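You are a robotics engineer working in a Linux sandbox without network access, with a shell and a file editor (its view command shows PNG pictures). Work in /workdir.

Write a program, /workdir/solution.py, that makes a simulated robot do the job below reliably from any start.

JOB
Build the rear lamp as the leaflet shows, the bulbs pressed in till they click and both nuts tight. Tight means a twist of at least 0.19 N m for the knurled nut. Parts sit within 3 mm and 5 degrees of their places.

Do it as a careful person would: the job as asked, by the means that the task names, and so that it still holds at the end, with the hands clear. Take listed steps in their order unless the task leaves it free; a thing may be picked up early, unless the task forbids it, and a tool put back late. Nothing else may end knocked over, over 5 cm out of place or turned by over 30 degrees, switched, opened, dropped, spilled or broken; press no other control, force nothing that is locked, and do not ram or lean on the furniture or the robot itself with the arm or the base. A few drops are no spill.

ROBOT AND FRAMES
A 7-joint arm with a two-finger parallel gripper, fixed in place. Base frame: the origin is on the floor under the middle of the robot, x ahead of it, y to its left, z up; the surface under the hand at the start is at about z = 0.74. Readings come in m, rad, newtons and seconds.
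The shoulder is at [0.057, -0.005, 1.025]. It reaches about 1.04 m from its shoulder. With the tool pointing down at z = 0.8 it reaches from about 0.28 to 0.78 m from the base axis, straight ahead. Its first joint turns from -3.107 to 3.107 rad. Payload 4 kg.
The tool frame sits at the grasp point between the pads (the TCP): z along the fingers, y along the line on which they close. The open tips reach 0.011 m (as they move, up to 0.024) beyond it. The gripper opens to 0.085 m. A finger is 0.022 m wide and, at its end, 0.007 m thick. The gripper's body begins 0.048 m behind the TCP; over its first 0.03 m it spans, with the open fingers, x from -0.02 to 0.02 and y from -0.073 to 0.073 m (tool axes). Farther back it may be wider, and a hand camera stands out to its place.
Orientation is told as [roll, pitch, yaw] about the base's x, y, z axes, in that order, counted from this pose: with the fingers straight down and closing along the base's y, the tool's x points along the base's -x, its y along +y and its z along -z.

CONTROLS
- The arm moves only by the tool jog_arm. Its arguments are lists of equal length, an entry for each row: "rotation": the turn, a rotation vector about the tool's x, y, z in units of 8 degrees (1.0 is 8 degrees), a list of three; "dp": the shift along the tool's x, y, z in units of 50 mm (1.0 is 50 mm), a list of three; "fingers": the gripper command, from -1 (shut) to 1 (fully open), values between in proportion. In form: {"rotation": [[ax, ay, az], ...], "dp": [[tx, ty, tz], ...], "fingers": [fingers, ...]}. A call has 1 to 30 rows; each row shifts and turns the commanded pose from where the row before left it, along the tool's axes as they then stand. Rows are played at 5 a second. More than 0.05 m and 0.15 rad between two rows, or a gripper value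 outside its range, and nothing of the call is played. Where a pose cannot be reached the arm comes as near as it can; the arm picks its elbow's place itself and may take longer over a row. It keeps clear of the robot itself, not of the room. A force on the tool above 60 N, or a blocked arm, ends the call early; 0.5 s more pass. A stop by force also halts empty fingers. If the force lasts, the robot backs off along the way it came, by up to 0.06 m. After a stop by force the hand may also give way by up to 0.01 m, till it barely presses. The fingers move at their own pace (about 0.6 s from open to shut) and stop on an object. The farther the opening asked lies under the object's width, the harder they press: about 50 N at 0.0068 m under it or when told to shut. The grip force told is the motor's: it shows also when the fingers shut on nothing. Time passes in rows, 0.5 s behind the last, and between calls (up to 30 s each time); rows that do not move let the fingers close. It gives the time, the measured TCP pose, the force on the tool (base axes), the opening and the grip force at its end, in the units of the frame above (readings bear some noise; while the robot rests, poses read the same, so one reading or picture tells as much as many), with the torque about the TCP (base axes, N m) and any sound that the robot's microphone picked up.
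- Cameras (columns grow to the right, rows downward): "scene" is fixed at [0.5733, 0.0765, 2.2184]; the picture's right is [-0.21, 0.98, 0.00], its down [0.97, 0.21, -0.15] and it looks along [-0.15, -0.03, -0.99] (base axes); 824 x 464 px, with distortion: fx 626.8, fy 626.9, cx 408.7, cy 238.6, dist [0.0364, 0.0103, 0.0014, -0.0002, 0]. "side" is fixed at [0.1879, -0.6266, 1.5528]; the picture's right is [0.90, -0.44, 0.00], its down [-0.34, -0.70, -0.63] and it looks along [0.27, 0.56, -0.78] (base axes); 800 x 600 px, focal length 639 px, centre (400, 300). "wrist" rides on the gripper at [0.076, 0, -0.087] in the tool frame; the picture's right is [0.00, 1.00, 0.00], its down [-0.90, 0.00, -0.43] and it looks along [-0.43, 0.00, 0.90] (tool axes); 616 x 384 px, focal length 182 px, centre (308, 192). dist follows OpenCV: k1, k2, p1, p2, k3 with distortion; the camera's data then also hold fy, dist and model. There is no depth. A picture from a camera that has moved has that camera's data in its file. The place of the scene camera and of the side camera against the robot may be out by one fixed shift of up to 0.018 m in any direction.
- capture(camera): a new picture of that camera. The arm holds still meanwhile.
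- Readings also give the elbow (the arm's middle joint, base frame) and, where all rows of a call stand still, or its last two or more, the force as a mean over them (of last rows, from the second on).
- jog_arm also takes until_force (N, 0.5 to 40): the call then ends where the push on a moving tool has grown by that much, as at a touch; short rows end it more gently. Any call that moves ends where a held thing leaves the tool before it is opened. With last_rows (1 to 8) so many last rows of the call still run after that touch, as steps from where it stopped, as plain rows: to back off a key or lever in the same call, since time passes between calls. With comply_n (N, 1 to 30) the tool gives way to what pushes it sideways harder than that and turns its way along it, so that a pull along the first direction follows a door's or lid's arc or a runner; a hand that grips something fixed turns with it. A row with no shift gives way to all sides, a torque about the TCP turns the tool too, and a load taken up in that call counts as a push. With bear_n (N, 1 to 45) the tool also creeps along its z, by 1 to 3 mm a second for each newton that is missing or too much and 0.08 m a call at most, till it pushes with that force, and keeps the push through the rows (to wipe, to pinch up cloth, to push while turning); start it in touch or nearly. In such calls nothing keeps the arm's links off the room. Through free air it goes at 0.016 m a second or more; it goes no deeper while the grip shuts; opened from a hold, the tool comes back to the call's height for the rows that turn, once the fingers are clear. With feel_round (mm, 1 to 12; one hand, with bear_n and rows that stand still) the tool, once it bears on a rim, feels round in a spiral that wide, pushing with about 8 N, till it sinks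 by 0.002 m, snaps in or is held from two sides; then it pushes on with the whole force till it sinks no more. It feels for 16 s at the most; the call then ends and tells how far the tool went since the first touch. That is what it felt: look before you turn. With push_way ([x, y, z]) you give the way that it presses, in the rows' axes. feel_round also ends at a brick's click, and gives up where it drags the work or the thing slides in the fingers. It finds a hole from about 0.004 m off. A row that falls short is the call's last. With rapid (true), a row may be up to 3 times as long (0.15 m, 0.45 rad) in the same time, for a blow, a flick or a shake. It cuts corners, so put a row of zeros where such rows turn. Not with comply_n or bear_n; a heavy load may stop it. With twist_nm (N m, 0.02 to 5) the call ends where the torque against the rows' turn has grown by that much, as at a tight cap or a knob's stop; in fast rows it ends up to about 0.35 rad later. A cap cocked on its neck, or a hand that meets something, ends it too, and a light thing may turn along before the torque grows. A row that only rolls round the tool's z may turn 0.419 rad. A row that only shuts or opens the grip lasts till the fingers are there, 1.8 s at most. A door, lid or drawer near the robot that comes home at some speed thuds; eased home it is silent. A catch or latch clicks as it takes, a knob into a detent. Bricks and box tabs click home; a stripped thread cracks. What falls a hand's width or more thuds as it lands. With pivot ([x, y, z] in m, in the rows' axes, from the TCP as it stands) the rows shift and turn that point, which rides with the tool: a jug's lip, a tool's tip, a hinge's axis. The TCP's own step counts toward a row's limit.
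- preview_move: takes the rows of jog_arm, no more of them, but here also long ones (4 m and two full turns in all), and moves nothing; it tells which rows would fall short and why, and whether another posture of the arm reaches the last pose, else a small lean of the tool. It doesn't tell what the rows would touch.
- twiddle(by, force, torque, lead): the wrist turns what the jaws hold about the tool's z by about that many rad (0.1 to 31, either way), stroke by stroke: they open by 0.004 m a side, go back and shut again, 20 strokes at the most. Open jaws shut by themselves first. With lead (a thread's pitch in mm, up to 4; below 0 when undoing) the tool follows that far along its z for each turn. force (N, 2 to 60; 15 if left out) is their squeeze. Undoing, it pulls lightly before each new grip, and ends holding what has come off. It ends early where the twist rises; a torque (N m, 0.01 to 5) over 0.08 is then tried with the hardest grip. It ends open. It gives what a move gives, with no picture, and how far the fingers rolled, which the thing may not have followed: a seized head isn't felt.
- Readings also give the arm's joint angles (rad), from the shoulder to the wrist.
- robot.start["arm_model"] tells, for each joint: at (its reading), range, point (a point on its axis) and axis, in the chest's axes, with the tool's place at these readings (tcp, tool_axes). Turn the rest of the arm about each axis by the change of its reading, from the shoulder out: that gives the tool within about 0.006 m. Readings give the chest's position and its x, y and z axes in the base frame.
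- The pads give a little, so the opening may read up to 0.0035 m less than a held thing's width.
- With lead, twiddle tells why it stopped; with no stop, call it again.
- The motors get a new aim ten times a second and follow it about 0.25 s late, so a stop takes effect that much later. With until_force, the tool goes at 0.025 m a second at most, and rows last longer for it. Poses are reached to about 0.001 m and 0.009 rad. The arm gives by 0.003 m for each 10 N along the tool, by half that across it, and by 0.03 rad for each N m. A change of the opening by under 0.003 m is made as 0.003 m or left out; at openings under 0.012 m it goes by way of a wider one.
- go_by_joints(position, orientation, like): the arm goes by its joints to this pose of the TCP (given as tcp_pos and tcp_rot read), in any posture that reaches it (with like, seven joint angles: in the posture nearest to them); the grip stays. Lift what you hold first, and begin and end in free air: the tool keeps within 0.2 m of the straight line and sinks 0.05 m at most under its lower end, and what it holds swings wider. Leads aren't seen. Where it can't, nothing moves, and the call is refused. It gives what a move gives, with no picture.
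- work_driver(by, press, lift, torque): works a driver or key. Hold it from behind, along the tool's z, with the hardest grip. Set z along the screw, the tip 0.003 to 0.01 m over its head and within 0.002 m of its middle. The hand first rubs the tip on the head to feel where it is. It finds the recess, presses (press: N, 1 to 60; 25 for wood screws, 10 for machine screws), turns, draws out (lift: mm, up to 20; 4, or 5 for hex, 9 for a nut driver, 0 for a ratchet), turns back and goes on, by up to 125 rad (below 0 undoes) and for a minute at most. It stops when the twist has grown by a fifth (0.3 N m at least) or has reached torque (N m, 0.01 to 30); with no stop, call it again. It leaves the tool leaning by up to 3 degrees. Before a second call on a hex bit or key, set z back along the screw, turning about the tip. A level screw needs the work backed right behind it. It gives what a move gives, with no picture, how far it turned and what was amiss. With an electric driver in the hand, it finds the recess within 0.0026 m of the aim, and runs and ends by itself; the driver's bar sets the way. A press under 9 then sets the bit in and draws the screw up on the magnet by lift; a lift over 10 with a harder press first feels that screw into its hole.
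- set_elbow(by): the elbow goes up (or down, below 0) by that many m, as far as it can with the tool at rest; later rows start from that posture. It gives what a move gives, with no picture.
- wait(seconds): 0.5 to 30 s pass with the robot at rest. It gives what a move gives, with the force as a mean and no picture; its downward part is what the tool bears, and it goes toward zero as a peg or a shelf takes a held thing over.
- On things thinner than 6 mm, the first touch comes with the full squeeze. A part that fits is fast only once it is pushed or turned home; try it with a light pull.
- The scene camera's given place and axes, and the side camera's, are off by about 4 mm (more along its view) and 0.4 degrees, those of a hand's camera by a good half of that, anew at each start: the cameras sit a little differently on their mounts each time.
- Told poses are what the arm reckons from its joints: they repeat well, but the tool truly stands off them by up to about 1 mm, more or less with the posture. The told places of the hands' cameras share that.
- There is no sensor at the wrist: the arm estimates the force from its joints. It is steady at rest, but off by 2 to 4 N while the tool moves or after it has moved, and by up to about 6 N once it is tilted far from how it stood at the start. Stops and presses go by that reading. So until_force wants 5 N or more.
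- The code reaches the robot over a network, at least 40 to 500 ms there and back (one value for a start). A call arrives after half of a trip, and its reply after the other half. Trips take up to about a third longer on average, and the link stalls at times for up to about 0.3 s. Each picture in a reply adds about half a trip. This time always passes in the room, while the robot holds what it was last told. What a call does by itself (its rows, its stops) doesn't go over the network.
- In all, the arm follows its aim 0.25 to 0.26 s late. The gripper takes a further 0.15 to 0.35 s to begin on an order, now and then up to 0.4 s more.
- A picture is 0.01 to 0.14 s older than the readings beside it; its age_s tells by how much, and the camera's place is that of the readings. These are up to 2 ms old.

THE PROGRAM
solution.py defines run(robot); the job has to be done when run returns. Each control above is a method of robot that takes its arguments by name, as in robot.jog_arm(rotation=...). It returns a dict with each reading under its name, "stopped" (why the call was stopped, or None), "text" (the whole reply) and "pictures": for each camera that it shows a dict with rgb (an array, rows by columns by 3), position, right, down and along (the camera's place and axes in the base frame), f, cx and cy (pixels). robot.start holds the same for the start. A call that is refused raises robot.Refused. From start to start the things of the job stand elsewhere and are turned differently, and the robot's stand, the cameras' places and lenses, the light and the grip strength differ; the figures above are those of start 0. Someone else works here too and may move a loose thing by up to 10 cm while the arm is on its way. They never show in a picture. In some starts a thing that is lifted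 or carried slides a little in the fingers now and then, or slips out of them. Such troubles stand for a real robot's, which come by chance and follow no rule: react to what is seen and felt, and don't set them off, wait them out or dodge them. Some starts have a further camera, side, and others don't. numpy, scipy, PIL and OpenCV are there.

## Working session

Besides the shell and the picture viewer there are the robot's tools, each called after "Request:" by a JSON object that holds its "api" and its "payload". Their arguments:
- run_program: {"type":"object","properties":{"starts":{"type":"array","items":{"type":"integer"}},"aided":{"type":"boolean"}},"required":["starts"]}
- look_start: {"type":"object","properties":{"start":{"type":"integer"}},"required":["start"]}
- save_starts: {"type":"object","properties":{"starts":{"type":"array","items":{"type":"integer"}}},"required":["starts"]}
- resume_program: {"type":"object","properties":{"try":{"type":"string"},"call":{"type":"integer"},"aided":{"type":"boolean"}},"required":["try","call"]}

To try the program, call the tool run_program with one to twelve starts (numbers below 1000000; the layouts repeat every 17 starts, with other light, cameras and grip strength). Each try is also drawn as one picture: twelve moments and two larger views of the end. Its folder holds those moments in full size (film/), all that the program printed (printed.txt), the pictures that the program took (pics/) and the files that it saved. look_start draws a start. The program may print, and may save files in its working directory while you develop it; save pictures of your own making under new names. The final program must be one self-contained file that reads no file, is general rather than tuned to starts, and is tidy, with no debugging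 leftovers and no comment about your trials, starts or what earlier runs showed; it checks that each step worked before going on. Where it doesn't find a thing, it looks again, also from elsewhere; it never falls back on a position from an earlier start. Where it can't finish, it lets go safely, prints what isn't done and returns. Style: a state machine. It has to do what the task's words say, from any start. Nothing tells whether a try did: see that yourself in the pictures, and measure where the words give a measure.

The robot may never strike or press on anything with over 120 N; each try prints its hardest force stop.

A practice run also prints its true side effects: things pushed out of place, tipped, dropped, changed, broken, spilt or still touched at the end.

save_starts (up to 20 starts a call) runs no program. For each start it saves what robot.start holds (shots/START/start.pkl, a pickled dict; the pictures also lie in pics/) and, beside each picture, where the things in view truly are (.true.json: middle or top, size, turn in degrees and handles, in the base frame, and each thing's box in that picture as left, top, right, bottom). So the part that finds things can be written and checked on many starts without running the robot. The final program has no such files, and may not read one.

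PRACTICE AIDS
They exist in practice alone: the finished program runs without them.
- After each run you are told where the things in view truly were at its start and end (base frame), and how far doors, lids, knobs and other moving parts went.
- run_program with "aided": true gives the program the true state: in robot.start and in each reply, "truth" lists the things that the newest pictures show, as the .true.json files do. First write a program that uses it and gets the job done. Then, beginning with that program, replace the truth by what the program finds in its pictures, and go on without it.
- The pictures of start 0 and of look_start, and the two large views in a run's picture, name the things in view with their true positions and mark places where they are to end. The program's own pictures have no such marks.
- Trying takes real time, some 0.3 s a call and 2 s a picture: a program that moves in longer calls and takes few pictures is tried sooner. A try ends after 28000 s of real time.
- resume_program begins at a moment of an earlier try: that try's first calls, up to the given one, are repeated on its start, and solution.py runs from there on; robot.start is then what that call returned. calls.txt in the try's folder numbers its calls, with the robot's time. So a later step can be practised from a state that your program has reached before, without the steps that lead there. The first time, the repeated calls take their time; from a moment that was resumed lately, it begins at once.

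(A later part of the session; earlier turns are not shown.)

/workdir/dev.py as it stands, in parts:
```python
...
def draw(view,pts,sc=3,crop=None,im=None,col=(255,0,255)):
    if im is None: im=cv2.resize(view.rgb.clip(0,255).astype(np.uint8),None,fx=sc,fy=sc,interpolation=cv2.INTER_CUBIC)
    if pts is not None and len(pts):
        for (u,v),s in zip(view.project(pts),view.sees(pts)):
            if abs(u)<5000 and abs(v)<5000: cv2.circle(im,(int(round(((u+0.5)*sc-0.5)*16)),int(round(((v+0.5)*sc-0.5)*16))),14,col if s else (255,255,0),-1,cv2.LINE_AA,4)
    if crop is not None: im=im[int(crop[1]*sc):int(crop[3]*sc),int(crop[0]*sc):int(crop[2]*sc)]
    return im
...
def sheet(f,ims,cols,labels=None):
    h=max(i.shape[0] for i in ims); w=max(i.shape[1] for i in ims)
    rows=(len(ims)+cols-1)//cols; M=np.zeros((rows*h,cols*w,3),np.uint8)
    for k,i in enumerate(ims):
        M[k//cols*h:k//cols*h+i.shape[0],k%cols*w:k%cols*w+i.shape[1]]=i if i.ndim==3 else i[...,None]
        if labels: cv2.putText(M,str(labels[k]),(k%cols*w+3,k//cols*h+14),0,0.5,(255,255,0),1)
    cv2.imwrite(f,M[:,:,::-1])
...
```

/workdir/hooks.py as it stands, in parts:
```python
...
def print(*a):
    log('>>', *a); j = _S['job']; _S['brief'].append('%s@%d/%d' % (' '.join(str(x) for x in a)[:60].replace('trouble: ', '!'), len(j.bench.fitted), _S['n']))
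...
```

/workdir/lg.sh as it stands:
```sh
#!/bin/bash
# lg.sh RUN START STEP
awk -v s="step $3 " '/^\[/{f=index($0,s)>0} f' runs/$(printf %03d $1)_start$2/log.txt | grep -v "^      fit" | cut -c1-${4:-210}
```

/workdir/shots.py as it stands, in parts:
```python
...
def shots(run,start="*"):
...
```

```bash
cd /workdir && ./lg.sh 28 52 0 230 | head -90
```

```text
[survey] step 0 call 0 shot 0 t=0 p=[0.279 0.365 1.073] q=[ 1.   0.3 -0.   1.4  0.   1.4  2.1]
    lamp [0.452  0.3841 0.772 ] 2.3562 leaflet [0.5638 0.6209 0.74  ] 0.72 mount [0. 0. 0.] [0. 0. 0.]
[calibrate] step 0 call 13 shot 6 t=18 p=[ 0.436 -0.137  1.12 ] q=[-0.3 -0.1  0.1  1.9  0.   0.9 -0. ]
      cal [ 0.7 -0.3 -3.9 -0.   0.9  0.4  1.2 -1.5 -0.3  5. ] share 0.90 n 1017
    lamp [0.4522 0.382  0.7717] 2.3612 leaflet [0.5631 0.6197 0.74  ] 0.72 mount [ 0.7 -0.3 -3.9] [-0.   0.9  0.4]
[find] step 0 call 26 shot 10 t=60 p=[0.494 0.339 0.857] q=[ 0.2  0.9 -0.9  1.4  0.7  1.2  1.2]
    found gasket [0.2827 0.5371 0.7563] tilt 0.00 [([0.283, 0.537, 0.756], 0)] cpu 5.2
[plan] step 0 call 31 shot 13 t=73 p=[0.263 0.483 0.864] q=[ 0.8  0.8 -0.6  1.5  0.4  1.  -0.3]
    grasp 38 cost 1.00 risk 1.14 ease 1.00 pitch 0.00 w 0.058/0.063 rest None plates 1 cpu 2.1
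[take] step 0 call 31 shot 13 t=73 p=[0.263 0.483 0.864] q=[ 0.8  0.8 -0.6  1.5  0.4  1.  -0.3]
      #36 jog_arm t=83 p=[0.3267, 0.5807, 0.7751] F=[1.7, -2.0, 1.6] T=[0.05, 0.37, -0.07] w=0.0631/0 stop='touch' heard=None 
>> trouble: something is in the way at the gasket
[recover] step 0 call 36 shot 14 t=83 p=[0.327 0.581 0.775] q=[ 1.   1.1 -0.4  1.   0.4  1.1 -0.6]
[find] step 0 call 37 shot 14 t=85 p=[0.326 0.579 0.825] q=[ 1.   1.  -0.4  1.   0.4  1.2 -0.6]
    found gasket [0.2826 0.5369 0.7563] tilt 0.00 [([0.283, 0.537, 0.756], 0)] cpu 0.8
[plan] step 0 call 44 shot 16 t=93 p=[0.344 0.451 0.864] q=[ 0.7  0.8 -0.6  1.4  0.4  1.  -0.2]
    grasp 41 cost 1.40 risk 1.00 ease 1.00 pitch 0.20 w 0.058/0.063 rest None plates 1 cpu 1.7
[take] step 0 call 44 shot 16 t=93 p=[0.344 0.451 0.864] q=[ 0.7  0.8 -0.6  1.4  0.4  1.  -0.2]
      #49 jog_arm t=103 p=[0.3229, 0.5773, 0.7764] F=[0.0, -0.8, 0.9] T=[0.04, 0.06, -0.2] w=0.0631/0 stop='touch' heard=None 
>> trouble: something is in the way at the gasket
[recover] step 0 call 49 shot 17 t=103 p=[0.323 0.577 0.776] q=[ 1.   1.  -0.3  1.3  0.5  0.8 -0.7]
[find] step 0 call 50 shot 17 t=104 p=[0.322 0.576 0.826] q=[ 1.   0.9 -0.3  1.3  0.5  0.9 -0.7]
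    found gasket [0.2828 0.5373 0.7563] tilt 0.00 [([0.283, 0.537, 0.756], 0)] cpu 0.7
[plan] step 0 call 57 shot 19 t=112 p=[0.343 0.45  0.863] q=[ 0.7  0.8 -0.5  1.4  0.4  1.  -0.1]
    grasp 44 cost 1.40 risk 0.70 ease 0.69 pitch 0.20 w 0.058/0.063 rest None plates 1 cpu 1.7
[take] step 0 call 57 shot 19 t=112 p=[0.343 0.45  0.863] q=[ 0.7  0.8 -0.5  1.4  0.4  1.  -0.1]
      #62 jog_arm t=122 p=[0.3268, 0.5809, 0.7761] F=[1.5, -0.5, 1.2] T=[-0.15, 0.41, -0.02] w=0.0631/0 stop='touch' heard=None 
>> trouble: something is in the way at the gasket
[recover] step 0 call 62 shot 20 t=122 p=[0.327 0.581 0.776] q=[ 1.   1.3 -0.4  0.6  0.3  1.5 -0.4]
[find] step 0 call 63 shot 20 t=124 p=[0.327 0.58  0.826] q=[ 1.   1.2 -0.4  0.6  0.3  1.6 -0.4]
    found gasket [0.2829 0.537  0.7563] tilt 0.00 [([0.283, 0.537, 0.756], 0)] cpu 0.7
[plan] step 0 call 70 shot 22 t=132 p=[0.344 0.452 0.863] q=[ 0.7  0.8 -0.5  1.4  0.4  1.  -0.1]
    grasp 47 cost 1.80 risk 0.55 ease 0.23 pitch 0.40 w 0.058/0.063 rest None plates 1 cpu 1.7
[take] step 0 call 70 shot 22 t=132 p=[0.344 0.452 0.863] q=[ 0.7  0.8 -0.5  1.4  0.4  1.  -0.1]
>> trouble: something is in the way at the gasket
[recover] step 0 call 75 shot 23 t=141 p=[0.321 0.576 0.777] q=[ 1.2  0.9 -0.1  1.6  0.6  0.4 -1. ]
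[find] step 0 call 76 shot 23 t=142 p=[0.321 0.575 0.824] q=[ 1.1  0.8 -0.1  1.6  0.6  0.5 -0.9]
    found gasket [0.2826 0.5371 0.7564] tilt 0.00 [([0.283, 0.537, 0.756], 0)] cpu 0.7
[plan] step 0 call 83 shot 25 t=151 p=[0.344 0.451 0.864] q=[ 0.7  0.8 -0.5  1.4  0.4  1.  -0.1]
    grasp 38 cost 1.00 risk 0.63 ease 1.00 pitch 0.00 w 0.058/0.063 rest None plates 1 cpu 1.8
[take] step 0 call 83 shot 25 t=151 p=[0.344 0.451 0.864] q=[ 0.7  0.8 -0.5  1.4  0.4  1.  -0.1]
>> trouble: something is in the way at the gasket
[recover] step 0 call 88 shot 26 t=160 p=[0.325 0.58  0.775] q=[ 1.   1.1 -0.4  1.   0.3  1.1 -0.5]
[find] step 0 call 89 shot 26 t=161 p=[0.325 0.58  0.82 ] q=[ 1.   1.  -0.4  1.   0.3  1.2 -0.5]
    found gasket [0.2825 0.5372 0.7563] tilt 0.00 [([0.283, 0.537, 0.756], 0)] cpu 0.7
[plan] step 0 call 96 shot 28 t=170 p=[0.344 0.451 0.864] q=[ 0.7  0.8 -0.5  1.4  0.4  1.  -0.1]
    grasp 41 cost 1.40 risk 0.59 ease 1.00 pitch 0.20 w 0.058/0.063 rest None plates 1 cpu 1.7
[take] step 0 call 96 shot 28 t=170 p=[0.344 0.451 0.864] q=[ 0.7  0.8 -0.5  1.4  0.4  1.  -0.1]
      #101 jog_arm t=180 p=[0.3232, 0.5777, 0.7761] F=[0.8, 1.0, 2.7] T=[-0.32, 0.16, -0.11] w=0.0631/0 stop='touch' heard=None 
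>> trouble: something is in the way at the gasket
[recover] step 0 call 101 shot 29 t=180 p=[0.323 0.578 0.776] q=[ 1.   0.9 -0.3  1.3  0.5  0.7 -0.7]
[find] step 0 call 102 shot 29 t=181 p=[0.323 0.577 0.826] q=[ 1.   0.9 -0.3  1.3  0.4  0.8 -0.7]
    found gasket [0.2828 0.5373 0.7563] tilt 0.00 [([0.283, 0.537, 0.756], 0)] cpu 0.8
[plan] step 0 call 109 shot 31 t=189 p=[0.344 0.451 0.864] q=[ 0.7  0.8 -0.5  1.4  0.4  1.  -0.1]
    grasp 2 cost 0.60 risk 2.55 ease 1.00 pitch 0.00 w 0.058/0.063 rest None plates 1 cpu 1.8
[take] step 0 call 109 shot 31 t=189 p=[0.344 0.451 0.864] q=[ 0.7  0.8 -0.5  1.4  0.4  1.  -0.1]
      #114 jog_arm t=199 p=[0.3044, 0.559, 0.775] F=[1.2, -2.1, 2.1] T=[0.08, 0.23, 0.06] w=0.0631/0 stop='touch' heard=None 
>> trouble: something is in the way at the gasket
[recover] step 0 call 114 shot 32 t=199 p=[0.304 0.559 0.775] q=[ 1.   1.  -0.4  1.2  0.3  1.  -0.6]
[find] step 0 call 115 shot 32 t=200 p=[0.304 0.559 0.826] q=[ 1.   0.9 -0.4  1.1  0.3  1.1 -0.6]
    found gasket [0.2826 0.537  0.7563] tilt 0.00 [([0.283, 0.537, 0.756], 0)] cpu 0.7
[plan] step 0 call 122 shot 34 t=208 p=[0.344 0.451 0.864] q=[ 0.7  0.8 -0.5  1.4  0.4  1.  -0.1]
    grasp 5 cost 1.00 risk 2.62 ease 1.00 pitch 0.20 w 0.058/0.063 rest None plates 1 cpu 1.7
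[take] step 0 call 122 shot 34 t=208 p=[0.344 0.451 0.864] q=[ 0.7  0.8 -0.5  1.4  0.4  1.  -0.1]
>> trouble: something is in the way at the gasket
[recover] step 0 call 127 shot 35 t=218 p=[0.302 0.558 0.776] q=[ 1.1  0.9 -0.3  1.5  0.5  0.7 -0.7]
[find] step 0 call 128 shot 35 t=219 p=[0.302 0.556 0.822] q=[ 1.   0.8 -0.3  1.4  0.4  0.8 -0.7]
    found gasket [0.2827 0.5372 0.7563] tilt 0.00 [([0.283, 0.537, 0.756], 0)] cpu 0.7
[plan] step 0 call 135 shot 37 t=227 p=[0.343 0.45  0.863] q=[ 0.7  0.8 -0.5  1.4  0.4  1.  -0.1]
    grasp 8 cost 1.00 risk 2.41 ease 1.00 pitch 0.20 w 0.058/0.063 rest None plates 1 cpu 1.7
[take] step 0 call 135 shot 37 t=227 p=[0.343 0.45  0.863] q=[ 0.7  0.8 -0.5  1.4  0.4  1.  -0.1]
      #140 jog_arm t=237 p=[0.3067, 0.5609, 0.7761] F=[1.3, 0.2, 0.7] T=[-0.17, 0.26, -0.06] w=0.0631/0 stop='touch' heard=None 
>> trouble: something is in the way at the gasket
[recover] step 0 call 140 shot 38 t=237 p=[0.307 0.561 0.776] q=[ 1.   1.2 -0.3  0.8  0.2  1.4 -0.5]
[find] step 0 call 141 shot 38 t=238 p=[0.307 0.561 0.826] q=[ 1.   1.1 -0.4  0.8  0.2  1.5 -0.5]
    found gasket [0.2825 0.5371 0.7564] tilt 0.00 [([0.283, 0.537, 0.756], 0)] cpu 0.7
[plan] step 0 call 148 shot 40 t=246 p=[0.344 0.452 0.864] q=[ 0.8  0.7 -0.4  1.4  0.3  1.  -0.1]
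    grasp 44 cost 1.40 risk 0.12 ease 0.70 pitch 0.20 w 0.058/0.063 rest None plates 1 cpu 1.7
[take] step 0 call 148 shot 40 t=246 p=[0.344 0.452 0.864] q=[ 0.8  0.7 -0.4  1.4  0.3  1.  -0.1]
[bring] step 0 call 159 shot 42 t=263 p=[0.328 0.582 0.803] q=[ 1.   1.2 -0.3  0.6  0.2  1.5 -0.4]
      held [-58.3   0.   29. ] now [-0.6 -0.1  0.3] 0.2  TRUE [-1.5 -1.1  1.1] 0
      held [-58.3   0.   29. ] now [-1.4 -0.3  0.8] 0.3 SLID TRUE [-1.7 -0.7  1.5] 0
    lined up [ -0.1  -0.9  38.5 124.9  -0.4  38.8]
[insert] step 0 call 170 shot 44 t=278 p=[0.407 0.428 0.83 ] q=[ 0.7  0.9 -0.6  1.4  0.7  1.1  0.9]
      height 38.8 (enough 8.0)
      #172 jog_arm t=284 p=[0.4065, 0.4274, 0.7925] F=[0.1, -1.6, 1.0] T=[0.1, 0.07, -0.27] w=0.0580/46 stop='touch' heard=None 
      held [-58.3   0.   29. ] now [-0.7  0.  -0. ] 0.3  TRUE [-2.  -0.8  1.5] 0
      height 1.7 (enough 8.0)
[check] step 0 call 176 shot 45 t=288 p=[0.407 0.427 0.853] q=[ 0.7  0.9 -0.6  1.4  0.7  1.2  0.9]
    seen [ 0.6 -1.1  0.8] 0.008 end_step
```

```bash
cd /workdir && cat shots.py dev.py resume.py ed.py stats.py
```

```text
import sys
from dev import *
def shots(run,start="*"):
    out=[]
    for s in pickle.load(open(glob.glob(f'/workdir/runs/{int(run):03d}_start{start}/shots.pkl')[0],'rb')):
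        m=Mount()
        if isinstance(s,tuple):
            m.true=Pose(s[3],s[4]); v=View(s[1],s[2],m); v.tag=s[0]
        else:
            m.true=Pose(*s['mount']); p=dict(s['pic']); p['rgb']=cv2.imdecode(p['rgb'],1); s['pic']=p
            v=View(p,s['width'],m) if s['cam']=='wrist' else View(p); v.tag=s['tag']; v.s=s
            for k in('lamp','leaflet','held','pose'): setattr(v,k,s[k] and Pose(*s[k]))
            v.step=s['step']; v.truth=s['truth']; v.part=STEPS[min(v.step,10)][0]
        out.append(v)
    return out
def model(v,part,P): return P(part.edges(P.inv()(v.camera.p)).points)
class FakeRobot:
    class Refused(Exception): pass
def fake_job(start,v):
    R=FakeRobot(); R.start=pickle.load(open(f'/workdir/shots/{start}/start.pkl','rb')); j=Job(R)
    j.bench.lamp=v.lamp; j.bench.leaflet=v.leaflet; j.bench.fitted=STEPS[:v.step]; j.view=v; return j
if __name__=='__main__':
    V=shots(*sys.argv[1].split("."))
    if len(sys.argv)>2:
        idx=eval(sys.argv[2]); crop=eval(sys.argv[3]); sc=float(sys.argv[4]); cols=int(sys.argv[5])
        sheet('v/a.png',[draw(V[i],None,sc,crop) for i in idx],cols,[f'{i} {V[i].tag}' for i in idx])
    else: print([(i,v.tag) for i,v in enumerate(V)])
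import pickle, sys, glob, os, json
src=''.join(open(f).read() for f in sorted(glob.glob('/workdir/src/*.py')))
exec(compile(src,'/workdir/v/all.py','exec')); open('/workdir/v/all.py','w').write(src)
np.set_printoptions(precision=4,suppress=True,linewidth=200)
def draw(view,pts,sc=3,crop=None,im=None,col=(255,0,255)):
    if im is None: im=cv2.resize(view.rgb.clip(0,255).astype(np.uint8),None,fx=sc,fy=sc,interpolation=cv2.INTER_CUBIC)
    if pts is not None and len(pts):
        for (u,v),s in zip(view.project(pts),view.sees(pts)):
            if abs(u)<5000 and abs(v)<5000: cv2.circle(im,(int(round(((u+0.5)*sc-0.5)*16)),int(round(((v+0.5)*sc-0.5)*16))),14,col if s else (255,255,0),-1,cv2.LINE_AA,4)
    if crop is not None: im=im[int(crop[1]*sc):int(crop[3]*sc),int(crop[0]*sc):int(crop[2]*sc)]
    return im
def around(view,pt,half,hy=None):
    u,v=view.project(np.array(pt)); hy=hy or half
    u=int(np.clip(u,half,view.size[0]-half)); v=int(np.clip(v,hy,view.size[1]-hy)); return (u-half,v-hy,u+half,v+hy)
def sheet(f,ims,cols,labels=None):
    h=max(i.shape[0] for i in ims); w=max(i.shape[1] for i in ims)
    rows=(len(ims)+cols-1)//cols; M=np.zeros((rows*h,cols*w,3),np.uint8)
    for k,i in enumerate(ims):
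        M[k//cols*h:k//cols*h+i.shape[0],k%cols*w:k%cols*w+i.shape[1]]=i if i.ndim==3 else i[...,None]
        if labels: cv2.putText(M,str(labels[k]),(k%cols*w+3,k//cols*h+14),0,0.5,(255,255,0),1)
    cv2.imwrite(f,M[:,:,::-1])
def rounded(hl,hw,rc,z,step=0.006):
    P=[];T=[]
    for s in (1,-1):
        for x in np.linspace(-1,1,41)*(hl-rc): P.append((x,s*hw,z)); T.append((-s,0,0))
        for y in np.linspace(-1,1,7)*(hw-rc): P.append((s*hl,y,z)); T.append((0,s,0))
        for t in (1,-1):
            for a in np.linspace(0.25,1.32,3): P.append((s*(hl-rc+rc*math.cos(a)),t*(hw-rc+rc*math.sin(a)),z)); T.append((-t*math.sin(a),s*math.cos(a),0))
    T=np.array(T,float); return np.array(P),T,np.cross(T,UP)
def fit_general(views,geo,p0,sig,reaches=(6,3,1.5,1.5),least=10):
    """geo(p,i)->(points,tangents,use,camera)"""
    names=list(sig); s=np.array([sig[k] for k in names]); u=np.zeros(len(s))
    P=lambda u:{**p0,**{k:p0.get(k,0)+u[j]*s[j] for j,k in enumerate(names)}}
    for reach in reaches:
        M=[]
        for i,v in enumerate(views):
            pts,tan,use,cam=geo(P(u),i); v.camera=cam
            px,n,st,seen=v.find_edges(pts,tan,reach); g=use&seen&(st>least); M.append((g,px[g],n[g]))
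        def res(u,split=False):
            p=P(u); out=[]
            for i,v in enumerate(views):
                pts,_,_,cam=geo(p,i); g,px,n=M[i]; out.append(np.einsum('ij,ij->i',v.project(pts[g],cam)-px,n)+p.get('bias',0))
            return out if split else np.concatenate(out)
        sc=max(0.3,reach/4)
        for _ in range(3):
            r=res(u); J=np.stack([(res(u+1e-3*e)-r)*1e3 for e in np.eye(len(u))],1)
            for _ in range(4):
                w=1/(1+(r/sc)**2)/(3*sc)**2; H=J.T@(J*w[:,None])+np.eye(len(u)); st=-np.linalg.solve(H,J.T@(w*r)+u); u=u+st; r=r+J@st
    return P(u),res(u,True),dict(zip(names,np.sqrt(np.diag(np.linalg.inv(H)))*s))
"""resume.py RUN.START CALL [extra files]: builds solution.py to go on from that snapshot"""
import sys, pickle, glob, zlib, base64, subprocess
run, start = sys.argv[1].split('.'); call = int(sys.argv[2])
d = glob.glob(f'/workdir/runs/{int(run):03d}_start{start}')[0]
first, snaps = pickle.load(open(d + '/snaps.pkl', 'rb'))
open('/workdir/v/snap.py', 'w').write('\nSNAPSHOT = %r\n' % base64.b64encode(zlib.compress(pickle.dumps((first, call, snaps[call])))).decode())
subprocess.run(['/workdir/build.sh', 'hooks.py', 'v/snap.py', *sys.argv[3:]]); print(d, snaps[call][0])
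def sub(f,a,b):
    f='/workdir/src/'+f if '/' not in f else f
    s=open(f).read(); assert s.count(a)==1,(f,a,s.count(a)); open(f,'w').write(s.replace(a,b))
def cut(f,a,b,new):
    f='/workdir/src/'+f if '/' not in f else f
    s=open(f).read(); i=s.index(a); j=s.index(b,i+1) if b else len(s); open(f,'w').write(s[:i]+new+s[j:])
import sys,glob,re,collections
for d in sorted(glob.glob(f'runs/{int(sys.argv[1]):03d}_*'),key=lambda d:int(d.split('start')[1])):
    L=[(m.group(1),int(m.group(2)),int(m.group(3)),int(m.group(4))) for m in re.finditer(r'^\[(\w+)\] step (\d+) call (\d+) shot \d+ t=(\d+)',open(d+'/log.txt').read(),re.M)]
    J=[int(l.split()[0]) for l in open(d+'/calls.txt') if 'go_by' in l]
    where=[next((f'{s}{k}' for s,k,c,t in L[::-1] if c<j),'') for j in J][2:]
    ins=collections.Counter(k for s,k,c,t in L if s=='insert'); lay=collections.Counter(k for s,k,c,t in L if s=='lay_down')
    print(d[9:],'inserts',''.join(str(min(ins[k],9)) for k in range(11)),'lay',''.join(str(min(lay[k],9)) for k in range(11)),'joints',' '.join(where))
```

```bash
cd /workdir && cat > t34.py <<'E'
from shots import *
V=shots(28,52)
ims=[draw(V[i],None,2,(108,0,508,300)) for i in (12,13,40,41)]
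sheet('v/a.png',ims,2,[12,13,40,41])
for i in (13,40,41):
    v=V[i]
    print(i,v.tag,v.tool.p,[(t['name'],t['centre'],t.get('yaw')) for t in v.truth if any(k in t['name'] for k in('gasket','reflector','bezel'))])
E
python3 t34.py; cat runs/028_start52/calls.txt | sed -n 28,40p | cut -c1-250; python3 stats.py 28
```

```text
13 take wrist [0.3264 0.5803 0.8072] [('lamp gasket', [0.283, 0.537, 0.756], 45.0), ('lamp reflector', [0.262, 0.614, 0.762], -131.0), ('lamp bezel', [0.134, 0.673, 0.757], 43.0)]
40 take wrist [0.3267 0.5816 0.808 ] [('lamp gasket', [0.283, 0.537, 0.756], 45.0), ('lamp reflector', [0.262, 0.617, 0.762], -131.0), ('lamp bezel', [0.134, 0.673, 0.757], 43.0)]
41 take wrist [0.3278 0.5823 0.7727] [('lamp gasket', [0.283, 0.537, 0.756], 45.0), ('lamp reflector', [0.261, 0.618, 0.762], -130.0), ('lamp bezel', [0.134, 0.673, 0.757], 43.0)]
28 64.1 s capture
29 71.8 s jog_arm
30 72.9 s jog_arm
31 73.1 s capture
32 78.4 s jog_arm
33 79.5 s jog_arm
34 79.7 s capture
35 80.7 s jog_arm
36 83.4 s jog_arm
37 84.7 s jog_arm
38 86.0 s jog_arm
39 88.1 s jog_arm
40 89.2 s jog_arm
start51 inserts 33211321391 lay 00011000010 joints 
start52 inserts 11111111111 lay 00101000000 joints 
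start53 inserts 11113111311 lay 00101000000 joints 
start54 inserts 81111111113 lay 10011000000 joints 
start58 inserts 11111111111 lay 00011000000 joints 
start59 inserts 11111111111 lay 00000000000 joints 
start60 inserts 11112411111 lay 00111100000 joints 
start61 inserts 31111111112 lay 00000000000 joints 
start62 inserts 11119111111 lay 00112000000 joints find1
start64 inserts 11111111111 lay 00110000000 joints 
start66 inserts 12111111131 lay 00110000000 joints 
start67 inserts 11111112131 lay 00111000000 joints 
```

View /workdir/v/a.png

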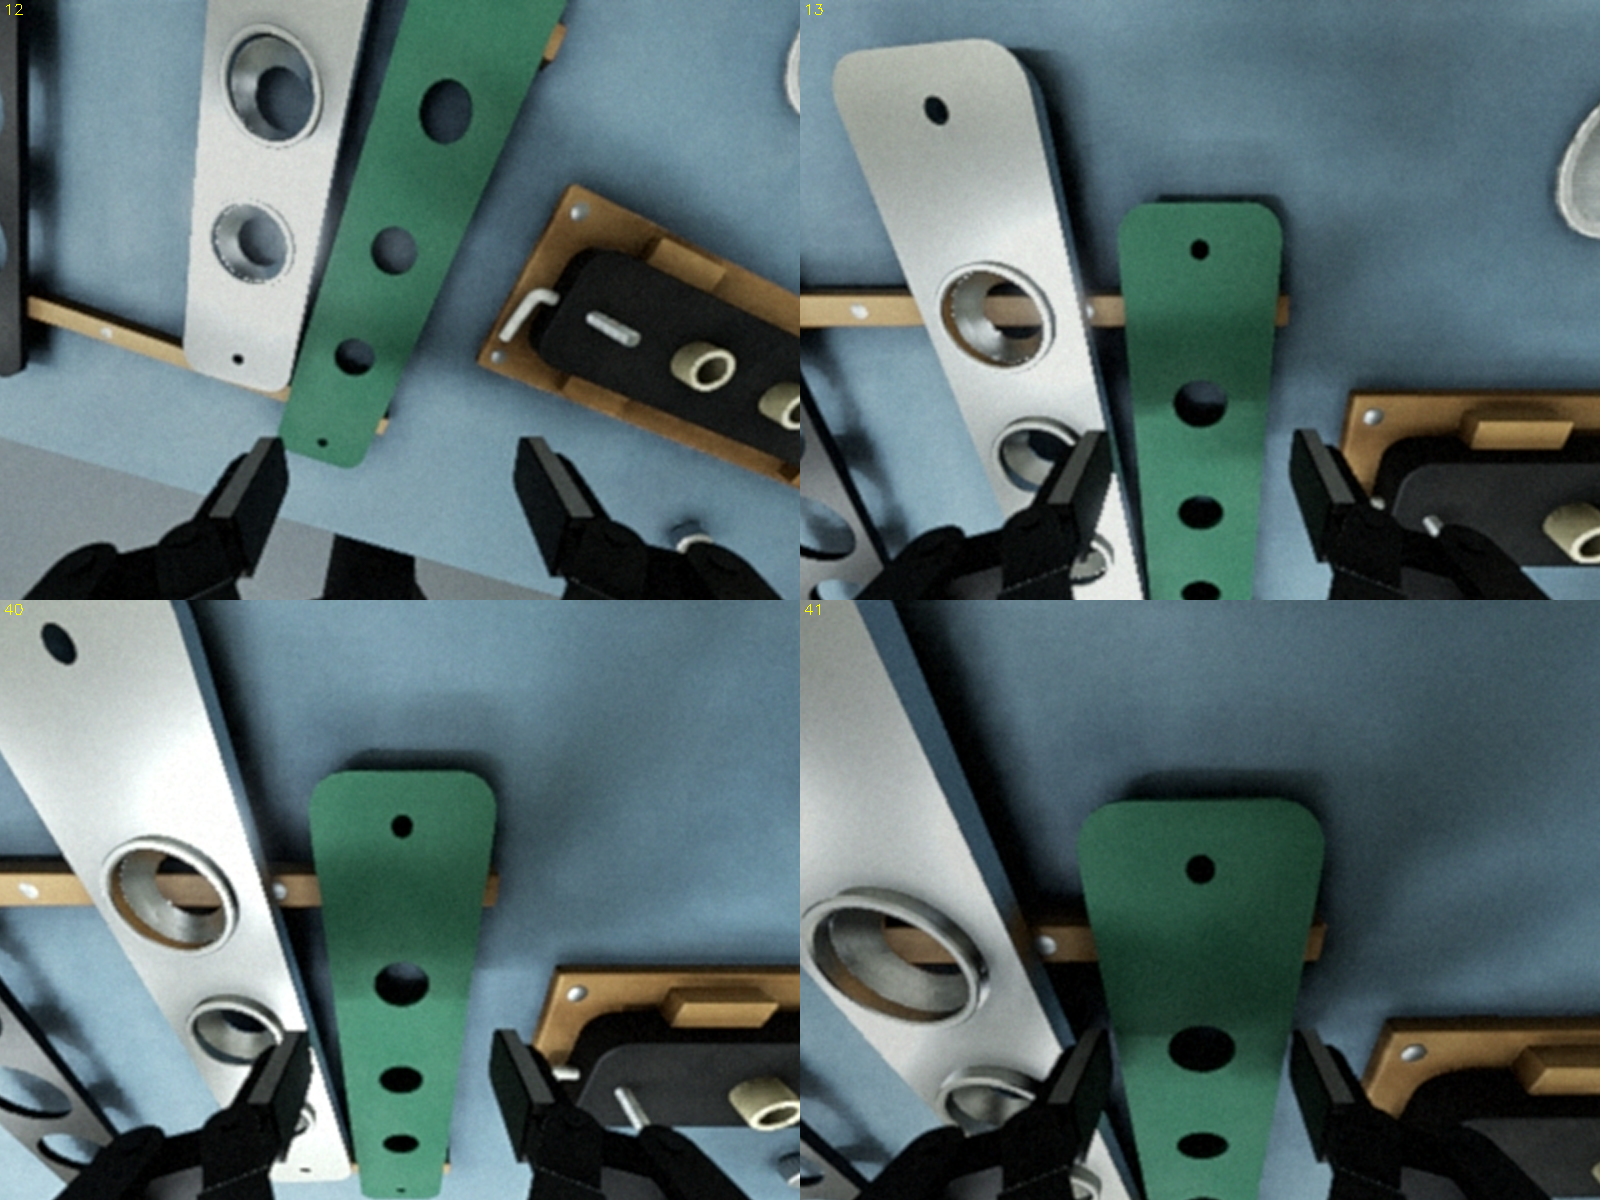

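```bash
cd /workdir && ./lg.sh 28 54 0 170 | grep -v "^\[" | head -90; echo; ./lg.sh 28 62 4 170 | grep -v "^\[find\|^\[plan\|^\[take\|^\[insert" | head -120
```

```text
    lamp [0.4239 0.408  0.772 ] 2.3562 leaflet [0.4907 0.6298 0.74  ] 0.65 mount [0. 0. 0.] [0. 0. 0.]
      cal [ 2.   4.2 -1.1 -0.3 -1.8  4.5 -5.8 -3.4 -0.1 -2.9] share 0.94 n 1077
    lamp [0.4184 0.4183 0.7719] 2.3533 leaflet [0.4857 0.6396 0.74  ] 0.64 mount [ 2.   4.2 -1.1] [-0.3 -1.8  4.5]
    found gasket [0.2571 0.566  0.7564] tilt 0.00 [([0.256, 0.565, 0.756], 0)] cpu 5.1
    grasp 108 cost 0.00 risk 0.00 ease 1.00 pitch 0.00 w 0.058/0.078 rest None plates 1 cpu 2.1
      held [-31.4   0.   13.8] now [ 1.1 -0.  -0.3] 0.2  TRUE [ 0.8  1.3 -0.2] 1
      held [-31.4   0.   13.8] now [ 0.8 -0.  -0.2] 0.3  TRUE [1.5 1.4 0.1] 1
    lined up [ -0.8  -0.2  38.7 124.2   0.3  39. ]
      height 39.0 (enough 8.0)
      #57 jog_arm t=122 p=[0.4405, 0.3967, 0.8238] F=[-0.3, 0.4, 0.9] T=[-0.13, 0.03, -0.02] w=0.0580/45 stop='touch' heard=None 
      held [-31.4   0.   13.8] now [ 1.1 -0.  -0.4] 0.3  TRUE [ 1.   1.6 -0.1] 1
      height 36.6 (enough 8.0)
      held [-31.4   0.   13.8] now [ 1.1 -0.1 -0.3] 0.1  TRUE [1.1 1.4 0.5] 1
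      held [-31.4   0.   13.8] now [ 1.1 -0.  -0.4] 0.2  TRUE [1.2 1.3 0.1] 1
    lined up [ -1.7  -0.   38.5 123.3   0.4  38.7]
      height 38.7 (enough 8.0)
      #72 jog_arm t=139 p=[0.4409, 0.3956, 0.8244] F=[0.1, -0.8, 2.5] T=[0.26, 0.01, -0.01] w=0.0580/46 stop='touch' heard=None 
      held [-31.4   0.   13.8] now [ 1.1 -0.  -0.4] 0.1  TRUE [0.9 2.2 0.5] 0
      height 37.2 (enough 8.0)
      held [-31.4   0.   13.8] now [ 1.2 -0.  -0.3] 0.2  TRUE [0.7 0.9 0.2] 0
      held [-31.4   0.   13.8] now [ 1.1 -0.1 -0.4] 0.5  TRUE [0.8 2.1 0.2] 1
    lined up [  0.5  -0.3  38.6 125.5  -1.1  38.7]
      height 38.7 (enough 8.0)
      #87 jog_arm t=158 p=[0.4399, 0.3976, 0.8219] F=[0.2, -0.1, 1.5] T=[0.02, 0.26, 0.1] w=0.0580/46 stop='touch' heard=None 
      held [-31.4   0.   13.8] now [ 0.9 -0.  -0.3] 0.4  TRUE [0.5 1.1 0.3] 1
      height 36.7 (enough 8.0)
      held [-31.4   0.   13.8] now [ 1.  -0.  -0.3] 0.5  TRUE [1.4 1.7 0.5] 1
      held [-31.4   0.   13.8] now [ 1.1 -0.  -0.4] 0.3  TRUE [ 1.1  1.9 -0.1] 1
    lined up [ -1.5  -0.1  38.9 123.5   0.3  38.3]
      height 39.4 (enough 8.0)
      #102 jog_arm t=176 p=[0.4404, 0.3963, 0.8239] F=[-0.9, -2.1, 0.0] T=[0.5, -0.04, 0.09] w=0.0580/46 stop='touch' heard=None 
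      held [-31.4   0.   13.8] now [ 1.  -0.  -0.4] 0.2  TRUE [ 1.2  1.7 -0. ] 0
      height 37.3 (enough 8.0)
      held [-31.4   0.   13.8] now [ 1.  -0.1 -0.2] 0.3  TRUE [0.3 1.7 0.2] 1
      held [-31.4   0.   13.8] now [ 1.  -0.  -0.4] 0.4  TRUE [1.  1.1 0.7] 1
    lined up [ -0.1  -0.9  39.1 124.9  -0.9  40. ]
      height 40.0 (enough 8.0)
      #117 jog_arm t=193 p=[0.4409, 0.3969, 0.8239] F=[0.2, -0.4, 2.1] T=[0.14, 0.51, 0.31] w=0.0580/46 stop='touch' heard=None 
      held [-31.4   0.   13.8] now [ 1.  -0.  -0.5] 0.1  TRUE [0.7 1.8 0. ] 0
      height 36.7 (enough 8.0)
      held [-31.4   0.   13.8] now [ 1.  -0.  -0.3] 0.4  TRUE [1.  2.  0.6] 1
      held [-31.4   0.   13.8] now [ 1.1 -0.  -0.4] 0.4  TRUE [0.7 1.8 0.4] 1
    lined up [ -0.    0.2  38.6 125.   -0.1  38. ]
      height 39.1 (enough 8.0)
      #132 jog_arm t=213 p=[0.4396, 0.3966, 0.8219] F=[-0.5, 0.2, -2.4] T=[-0.12, -0.13, 0.06] w=0.0580/45 stop='touch' heard=None 
      held [-31.4   0.   13.8] now [ 1.   0.  -0.3] 0.2  TRUE [0.6 1.  0.6] 0
      height 34.7 (enough 8.0)
      held [-31.4   0.   13.8] now [ 1.  -0.  -0.3] 0.3  TRUE [0.9 1.5 0.3] 0
      held [-31.4   0.   13.8] now [ 1.  -0.  -0.4] 0.3  TRUE [ 0.8  1.  -0.6] 1
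    lined up [ -2.6  -0.7  39.4 122.4  -0.6  39.9]
      height 39.9 (enough 8.0)
      #147 jog_arm t=231 p=[0.4419, 0.395, 0.8243] F=[1.6, 0.4, -1.3] T=[-0.01, 0.18, 0.17] w=0.0580/46 stop='touch' heard=None 
      held [-31.4   0.   13.8] now [ 1.  -0.  -0.4] 0.3  TRUE [1.1 1.2 0.6] 1
      height 37.5 (enough 8.0)
>> trouble: the gasket does not go on from this hold
      #153 jog_arm t=246 p=[0.2315, 0.5467, 0.7703] F=[-0.2, -0.7, 1.2] T=[-0.16, 0.12, -0.01] w=0.0580/45 stop='touch' heard=None 
    found gasket [0.2566 0.5657 0.7564] tilt 0.00 [([0.255, 0.565, 0.756], 0)] cpu 0.7
    grasp 108 cost 0.00 risk 0.00 ease 1.00 pitch 0.00 w 0.058/0.078 rest None plates 1 cpu 1.8
      held [-31.4   0.   13.5] now [0.8 0.  0. ] 0.3  TRUE [0.9 1.8 0.4] 0
      held [-31.4   0.   13.5] now [ 0.8  0.  -0.1] 0.2  TRUE [0.1 1.6 0.1] 0
    lined up [ -0.1  -0.5  39.3 124.9  -0.7  38.9]
      height 39.7 (enough 8.0)
      #190 jog_arm t=313 p=[0.4397, 0.3964, 0.7917] F=[1.0, -0.3, -0.9] T=[-0.15, 0.19, 0.05] w=0.0580/46 stop='touch' heard=None 
      held [-31.4   0.   13.5] now [ 0.8  0.1 -0.2] 0.2  TRUE [0.9 1.8 0.2] 0
      height 4.9 (enough 8.0)
    seen [-0.7 -0.6  0.9] 0.001 end_step
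    true [[-0.7, 1.2, 2.1, 0]]

    found bulb [0.3528 0.1889 0.7485] tilt 1.49 [([0.352, 0.191, 0.749], 85), ([0.382, 0.382, 0.791], 0), ([0.338, 0.426, 0.791], 0)] cpu 0.9
    grasp 30 cost 0.40 risk 0.00 ease 1.00 pitch 0.40 w 0.018/0.032 rest [0.5723 0.2949 0.7472] plates 0 cpu 0.8
>> trouble: the bulb is no longer where it was
[recover] step 4 call 255 shot 62 t=428 p=[0.365 0.189 0.769] q=[ 0.9  0.9  0.8  1.8 -0.7  1.2  0.3]
      fallen near [0.3341 0.1873 0.747 ] -> [0.3523 0.1895 0.7476] [0.9838 0.1762 0.0333] [([0.352, 0.191, 0.749], 85), ([0.382, 0.382, 0.791], 0), ([0.338, 0.426, 0.791]
    found bulb [0.3523 0.1895 0.7476] tilt 1.54 [([0.352, 0.191, 0.749], 85), ([0.382, 0.382, 0.791], 0), ([0.338, 0.426, 0.791], 0)] cpu 2.5
    grasp 22 cost 0.00 risk 0.00 ease 0.20 pitch 0.00 w 0.018/0.032 rest [0.5705 0.2948 0.7482] plates 0 cpu 0.8
[lay_down] step 4 call 276 shot 68 t=459 p=[0.356 0.191 0.795] q=[ 1.1  0.7  0.8  2.2 -0.8  0.7  0.5]
      #278 jog_arm t=465 p=[0.5751, 0.2715, 0.7648] F=[1.0, -0.3, 1.8] T=[0.12, 0.21, -0.01] w=0.0179/18 stop='touch' heard=None 
    found bulb [0.5755 0.2752 0.7486] tilt 1.49 [([0.575, 0.275, 0.749], 85), ([0.382, 0.382, 0.791], 0), ([0.338, 0.426, 0.791], 0)] cpu 0.3
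    grasp 0 cost 0.00 risk 0.70 ease 1.00 pitch 0.79 w 0.018/0.038 rest None plates 0 cpu 0.1
[bring] step 4 call 298 shot 72 t=497 p=[0.579 0.253 0.798] q=[ 0.1  1.   0.1  1.4 -1.   1.1  2.4]
      held [ 0.2 -0.  27.8] now [1.  0.1 1.8] 0.2 SLID TRUE [0.4 0.7 2.4] 1
      held [ 0.2 -0.  27.8] now [1.4 0.1 2.2] 0.4  TRUE [0.6 0.7 2.9] 1
    lined up [-63.1   0.5  17.  -40.5 -19.2  17.2]
      height 17.0 (enough 8.0)
      #310 jog_arm t=517 p=[0.429, 0.3185, 0.8294] F=[0.5, 0.0, 3.5] T=[-0.23, -0.03, 0.09] w=0.0179/18 stop='touch' heard=None 
      height 14.7 (enough 8.0)
      height 14.7 (enough 8.0)
[bring] step 4 call 311 shot 74 t=518 p=[0.428 0.319 0.832] q=[ 0.6  0.7  0.5  2.  -1.4  1.  -0.6]
      held [ 0.2 -0.  27.8] now [1.  0.1 2. ] 0.4  TRUE [0.7 0.6 1.8] 1
      held [ 0.2 -0.  27.8] now [1.3 0.  2.2] 0.4  TRUE [ 0.6 -0.1  1.9] 1
    lined up [-63.6   1.4  16.8 -41.  -18.4  16.7]
      height 16.8 (enough 8.0)
      #323 jog_arm t=532 p=[0.4285, 0.3181, 0.8295] F=[0.2, 0.5, 1.1] T=[-0.26, -0.13, -0.04] w=0.0179/19 stop='touch' heard=None 
      height 14.6 (enough 8.0)
      height 14.6 (enough 8.0)
[bring] step 4 call 324 shot 76 t=534 p=[0.429 0.318 0.831] q=[ 0.6  0.7  0.5  2.  -1.4  1.  -0.6]
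      held [ 0.2 -0.  27.8] now [1.2 0.1 2.2] 0.4  TRUE [-0.   0.4  2. ] 1
      held [ 0.2 -0.  27.8] now [1.6 0.1 2.3] 0.3  TRUE [0.7 0.4 1.7] 1
    lined up [-61.8  -0.4  16.7 -39.2 -20.1  16.6]
      height 16.7 (enough 8.0)
      #336 jog_arm t=549 p=[0.4277, 0.3203, 0.8275] F=[0.2, 1.0, 3.1] T=[-0.14, -0.05, 0.19] w=0.0179/19 stop='touch' heard=None 
      height 12.5 (enough 8.0)
      height 12.5 (enough 8.0)
[bring] step 4 call 337 shot 78 t=550 p=[0.429 0.32  0.832] q=[ 0.6  0.7  0.5  2.  -1.4  1.  -0.6]
      held [ 0.2 -0.  27.8] now [1.1 0.1 2.2] 0.2  TRUE [0.8 0.8 2.7] 1
      held [ 0.2 -0.  27.8] now [1.3 0.1 2.2] 0.2  TRUE [0.9 1.1 2.2] 1
    lined up [-64.6   2.5  16.7 -42.  -17.2  16.7]
      height 16.7 (enough 8.0)
      #348 jog_arm t=564 p=[0.4284, 0.3163, 0.8296] F=[-0.2, 0.6, 0.8] T=[-0.21, -0.18, 0.15] w=0.0179/19 stop='touch' heard=None 
      height 14.7 (enough 8.0)
      height 14.7 (enough 8.0)
[bring] step 4 call 349 shot 80 t=565 p=[0.428 0.316 0.832] q=[ 0.6  0.7  0.4  2.  -1.4  1.  -0.6]
      held [ 0.2 -0.  27.8] now [1.2 0.1 2.2] 0.4  TRUE [0.7 0.2 2.5] 2
      held [ 0.2 -0.  27.8] now [1.5 0.1 2.2] 0.4  TRUE [0.9 0.7 1.7] 2
    lined up [-63.8  -0.7  16.6 -41.2 -20.4  16.5]
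      height 16.6 (enough 8.0)
      #361 jog_arm t=579 p=[0.4292, 0.3187, 0.8295] F=[-0.3, 0.9, 2.6] T=[-0.33, -0.18, -0.09] w=0.0179/19 stop='touch' heard=None 
      height 14.5 (enough 8.0)
      height 14.5 (enough 8.0)
[bring] step 4 call 362 shot 82 t=580 p=[0.43  0.32  0.832] q=[ 0.6  0.7  0.4  2.  -1.4  1.  -0.6]
      held [ 0.2 -0.  27.8] now [1.3 0.1 2.3] 0.2  TRUE [0.3 0.9 1.7] 2
      held [ 0.2 -0.  27.8] now [1.2 0.1 2.1] 0.4  TRUE [0.4 1.1 2.1] 2
    lined up [-62.3   1.6  16.8 -39.7 -18.1  16.9]
      height 16.8 (enough 8.0)
      #373 jog_arm t=594 p=[0.4273, 0.3182, 0.8292] F=[-0.1, 0.5, 0.9] T=[-0.25, -0.27, -0.13] w=0.0179/19 stop='touch' heard=None 
      height 14.5 (enough 8.0)
      height 14.5 (enough 8.0)
[bring] step 4 call 374 shot 84 t=595 p=[0.427 0.319 0.831] q=[ 0.6  0.7  0.4  2.  -1.4  1.  -0.6]
      held [ 0.2 -0.  27.8] now [1.2 0.1 2.2] 0.4  TRUE [0.5 1.1 1.5] 2
      held [ 0.2 -0.  27.8] now [-0.4  0.1 -0.3] 0.6  TRUE [0.4 0.2 1.8] 2
    lined up [-65.6   3.   17.6 -43.  -16.8  17.5]
      height 17.6 (enough 8.0)
      #386 jog_arm t=610 p=[0.4283, 0.3155, 0.8293] F=[0.4, 1.3, 2.4] T=[-0.39, -0.19, -0.04] w=0.0179/19 stop='touch' heard=None 
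      height 17.5 (enough 8.0)
      height 17.5 (enough 8.0)
[bring] step 4 call 387 shot 86 t=610 p=[0.428 0.316 0.829] q=[ 0.6  0.7  0.4  2.  -1.4  0.9 -0.6]
>> trouble: the bulb does not go on from this hold
[recover] step 4 call 387 shot 86 t=610 p=[0.428 0.316 0.829] q=[ 0.6  0.7  0.4  2.  -1.4  0.9 -0.6]
[lay_down] step 4 call 387 shot 86 t=610 p=[0.428 0.316 0.829] q=[ 0.6  0.7  0.4  2.  -1.4  0.9 -0.6]
      #390 jog_arm t=621 p=[0.5791, 0.2535, 0.7674] F=[0.5, 0.2, 3.3] T=[-0.08, -0.24, 0.03] w=0.0179/18 stop='touch' heard=None 
    found bulb [0.5752 0.2763 0.7487] tilt 1.48 [([0.575, 0.276, 0.749], 85), ([0.382, 0.382, 0.791], 0), ([0.338, 0.426, 0.791], 0)] cpu 0.3
    grasp 0 cost 0.00 risk 0.67 ease 1.00 pitch 0.78 w 0.018/0.038 rest None plates 0 cpu 0.1
[bring] step 4 call 412 shot 90 t=655 p=[0.58  0.254 0.798] q=[ 0.   1.  -0.1  1.4 -0.9  1.   2.3]
      held [ 0.6 -0.  27.9] now [ 1.3 -0.1  2. ] 0.1 SLID TRUE [ 0.5 -0.2  2. ] 3
      held [ 0.6 -0.  27.9] now [ 1.6 -0.2  2.3] 0.5  TRUE [ 0.1 -0.1  2.3] 3
    lined up [-63.2   0.5  17.  -40.5 -19.1  16.9]
      height 17.0 (enough 8.0)
      #422 jog_arm t=673 p=[0.4285, 0.3189, 0.8297] F=[0.2, 0.9, 1.5] T=[-0.09, -0.14, 0.05] w=0.0179/19 stop='touch' heard=None 
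      height 14.3 (enough 8.0)
      height 14.3 (enough 8.0)
[bring] step 4 call 423 shot 92 t=674 p=[0.428 0.319 0.832] q=[ 0.6  0.7  0.4  2.  -1.4  0.9 -0.6]
      held [ 0.6 -0.  27.9] now [ 1.2 -0.1  2.1] 0.4  TRUE [0.4 0.2 2.3] 2
      held [ 0.6 -0.  27.9] now [ 1.5 -0.2  2.3] 0.4  TRUE [1.  0.5 2.4] 2
    lined up [-64.3   1.5  17.3 -41.7 -18.2  17.1]
      height 17.3 (enough 8.0)
      #434 jog_arm t=688 p=[0.4289, 0.3174, 0.8301] F=[-0.1, 1.3, 0.8] T=[-0.27, -0.18, -0.05] w=0.0179/19 stop='touch' heard=None 
      height 14.8 (enough 8.0)
      height 14.8 (enough 8.0)
[bring] step 4 call 435 shot 94 t=688 p=[0.428 0.319 0.832] q=[ 0.5  0.7  0.3  2.  -1.4  0.9 -0.6]
      held [ 0.6 -0.  27.9] now [ 1.2 -0.1  2.1] 0.2  TRUE [ 0.5 -0.   3.2] 2
      held [ 0.6 -0.  27.9] now [ 1.6 -0.2  2.3] 0.2  TRUE [0.5 0.5 2. ] 2
    lined up [-62.7   0.2  17.  -40.1 -19.5  16.9]
      height 17.0 (enough 8.0)
      height 4.9 (enough 8.0)
      height 4.9 (enough 8.0)
[press] step 4 call 450 shot 96 t=708 p=[0.427 0.322 0.88 ] q=[ 0.6  0.6  0.4  2.  -1.2  1.  -0.8]
      #453 jog_arm t=719 p=[0.4272, 0.3376, 0.8358] F=[-0.2, 0.5, 2.2] T=[0.04, -0.22, -0.01] w=0.0000/30 stop='touch' heard=None 
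      #461 jog_arm t=728 p=[0.4273, 0.3375, 0.8345] F=[-0.2, -0.5, 24.4] T=[0.07, 0.03, 0.04] w=0.0000/30 stop='' heard='snap' 
```

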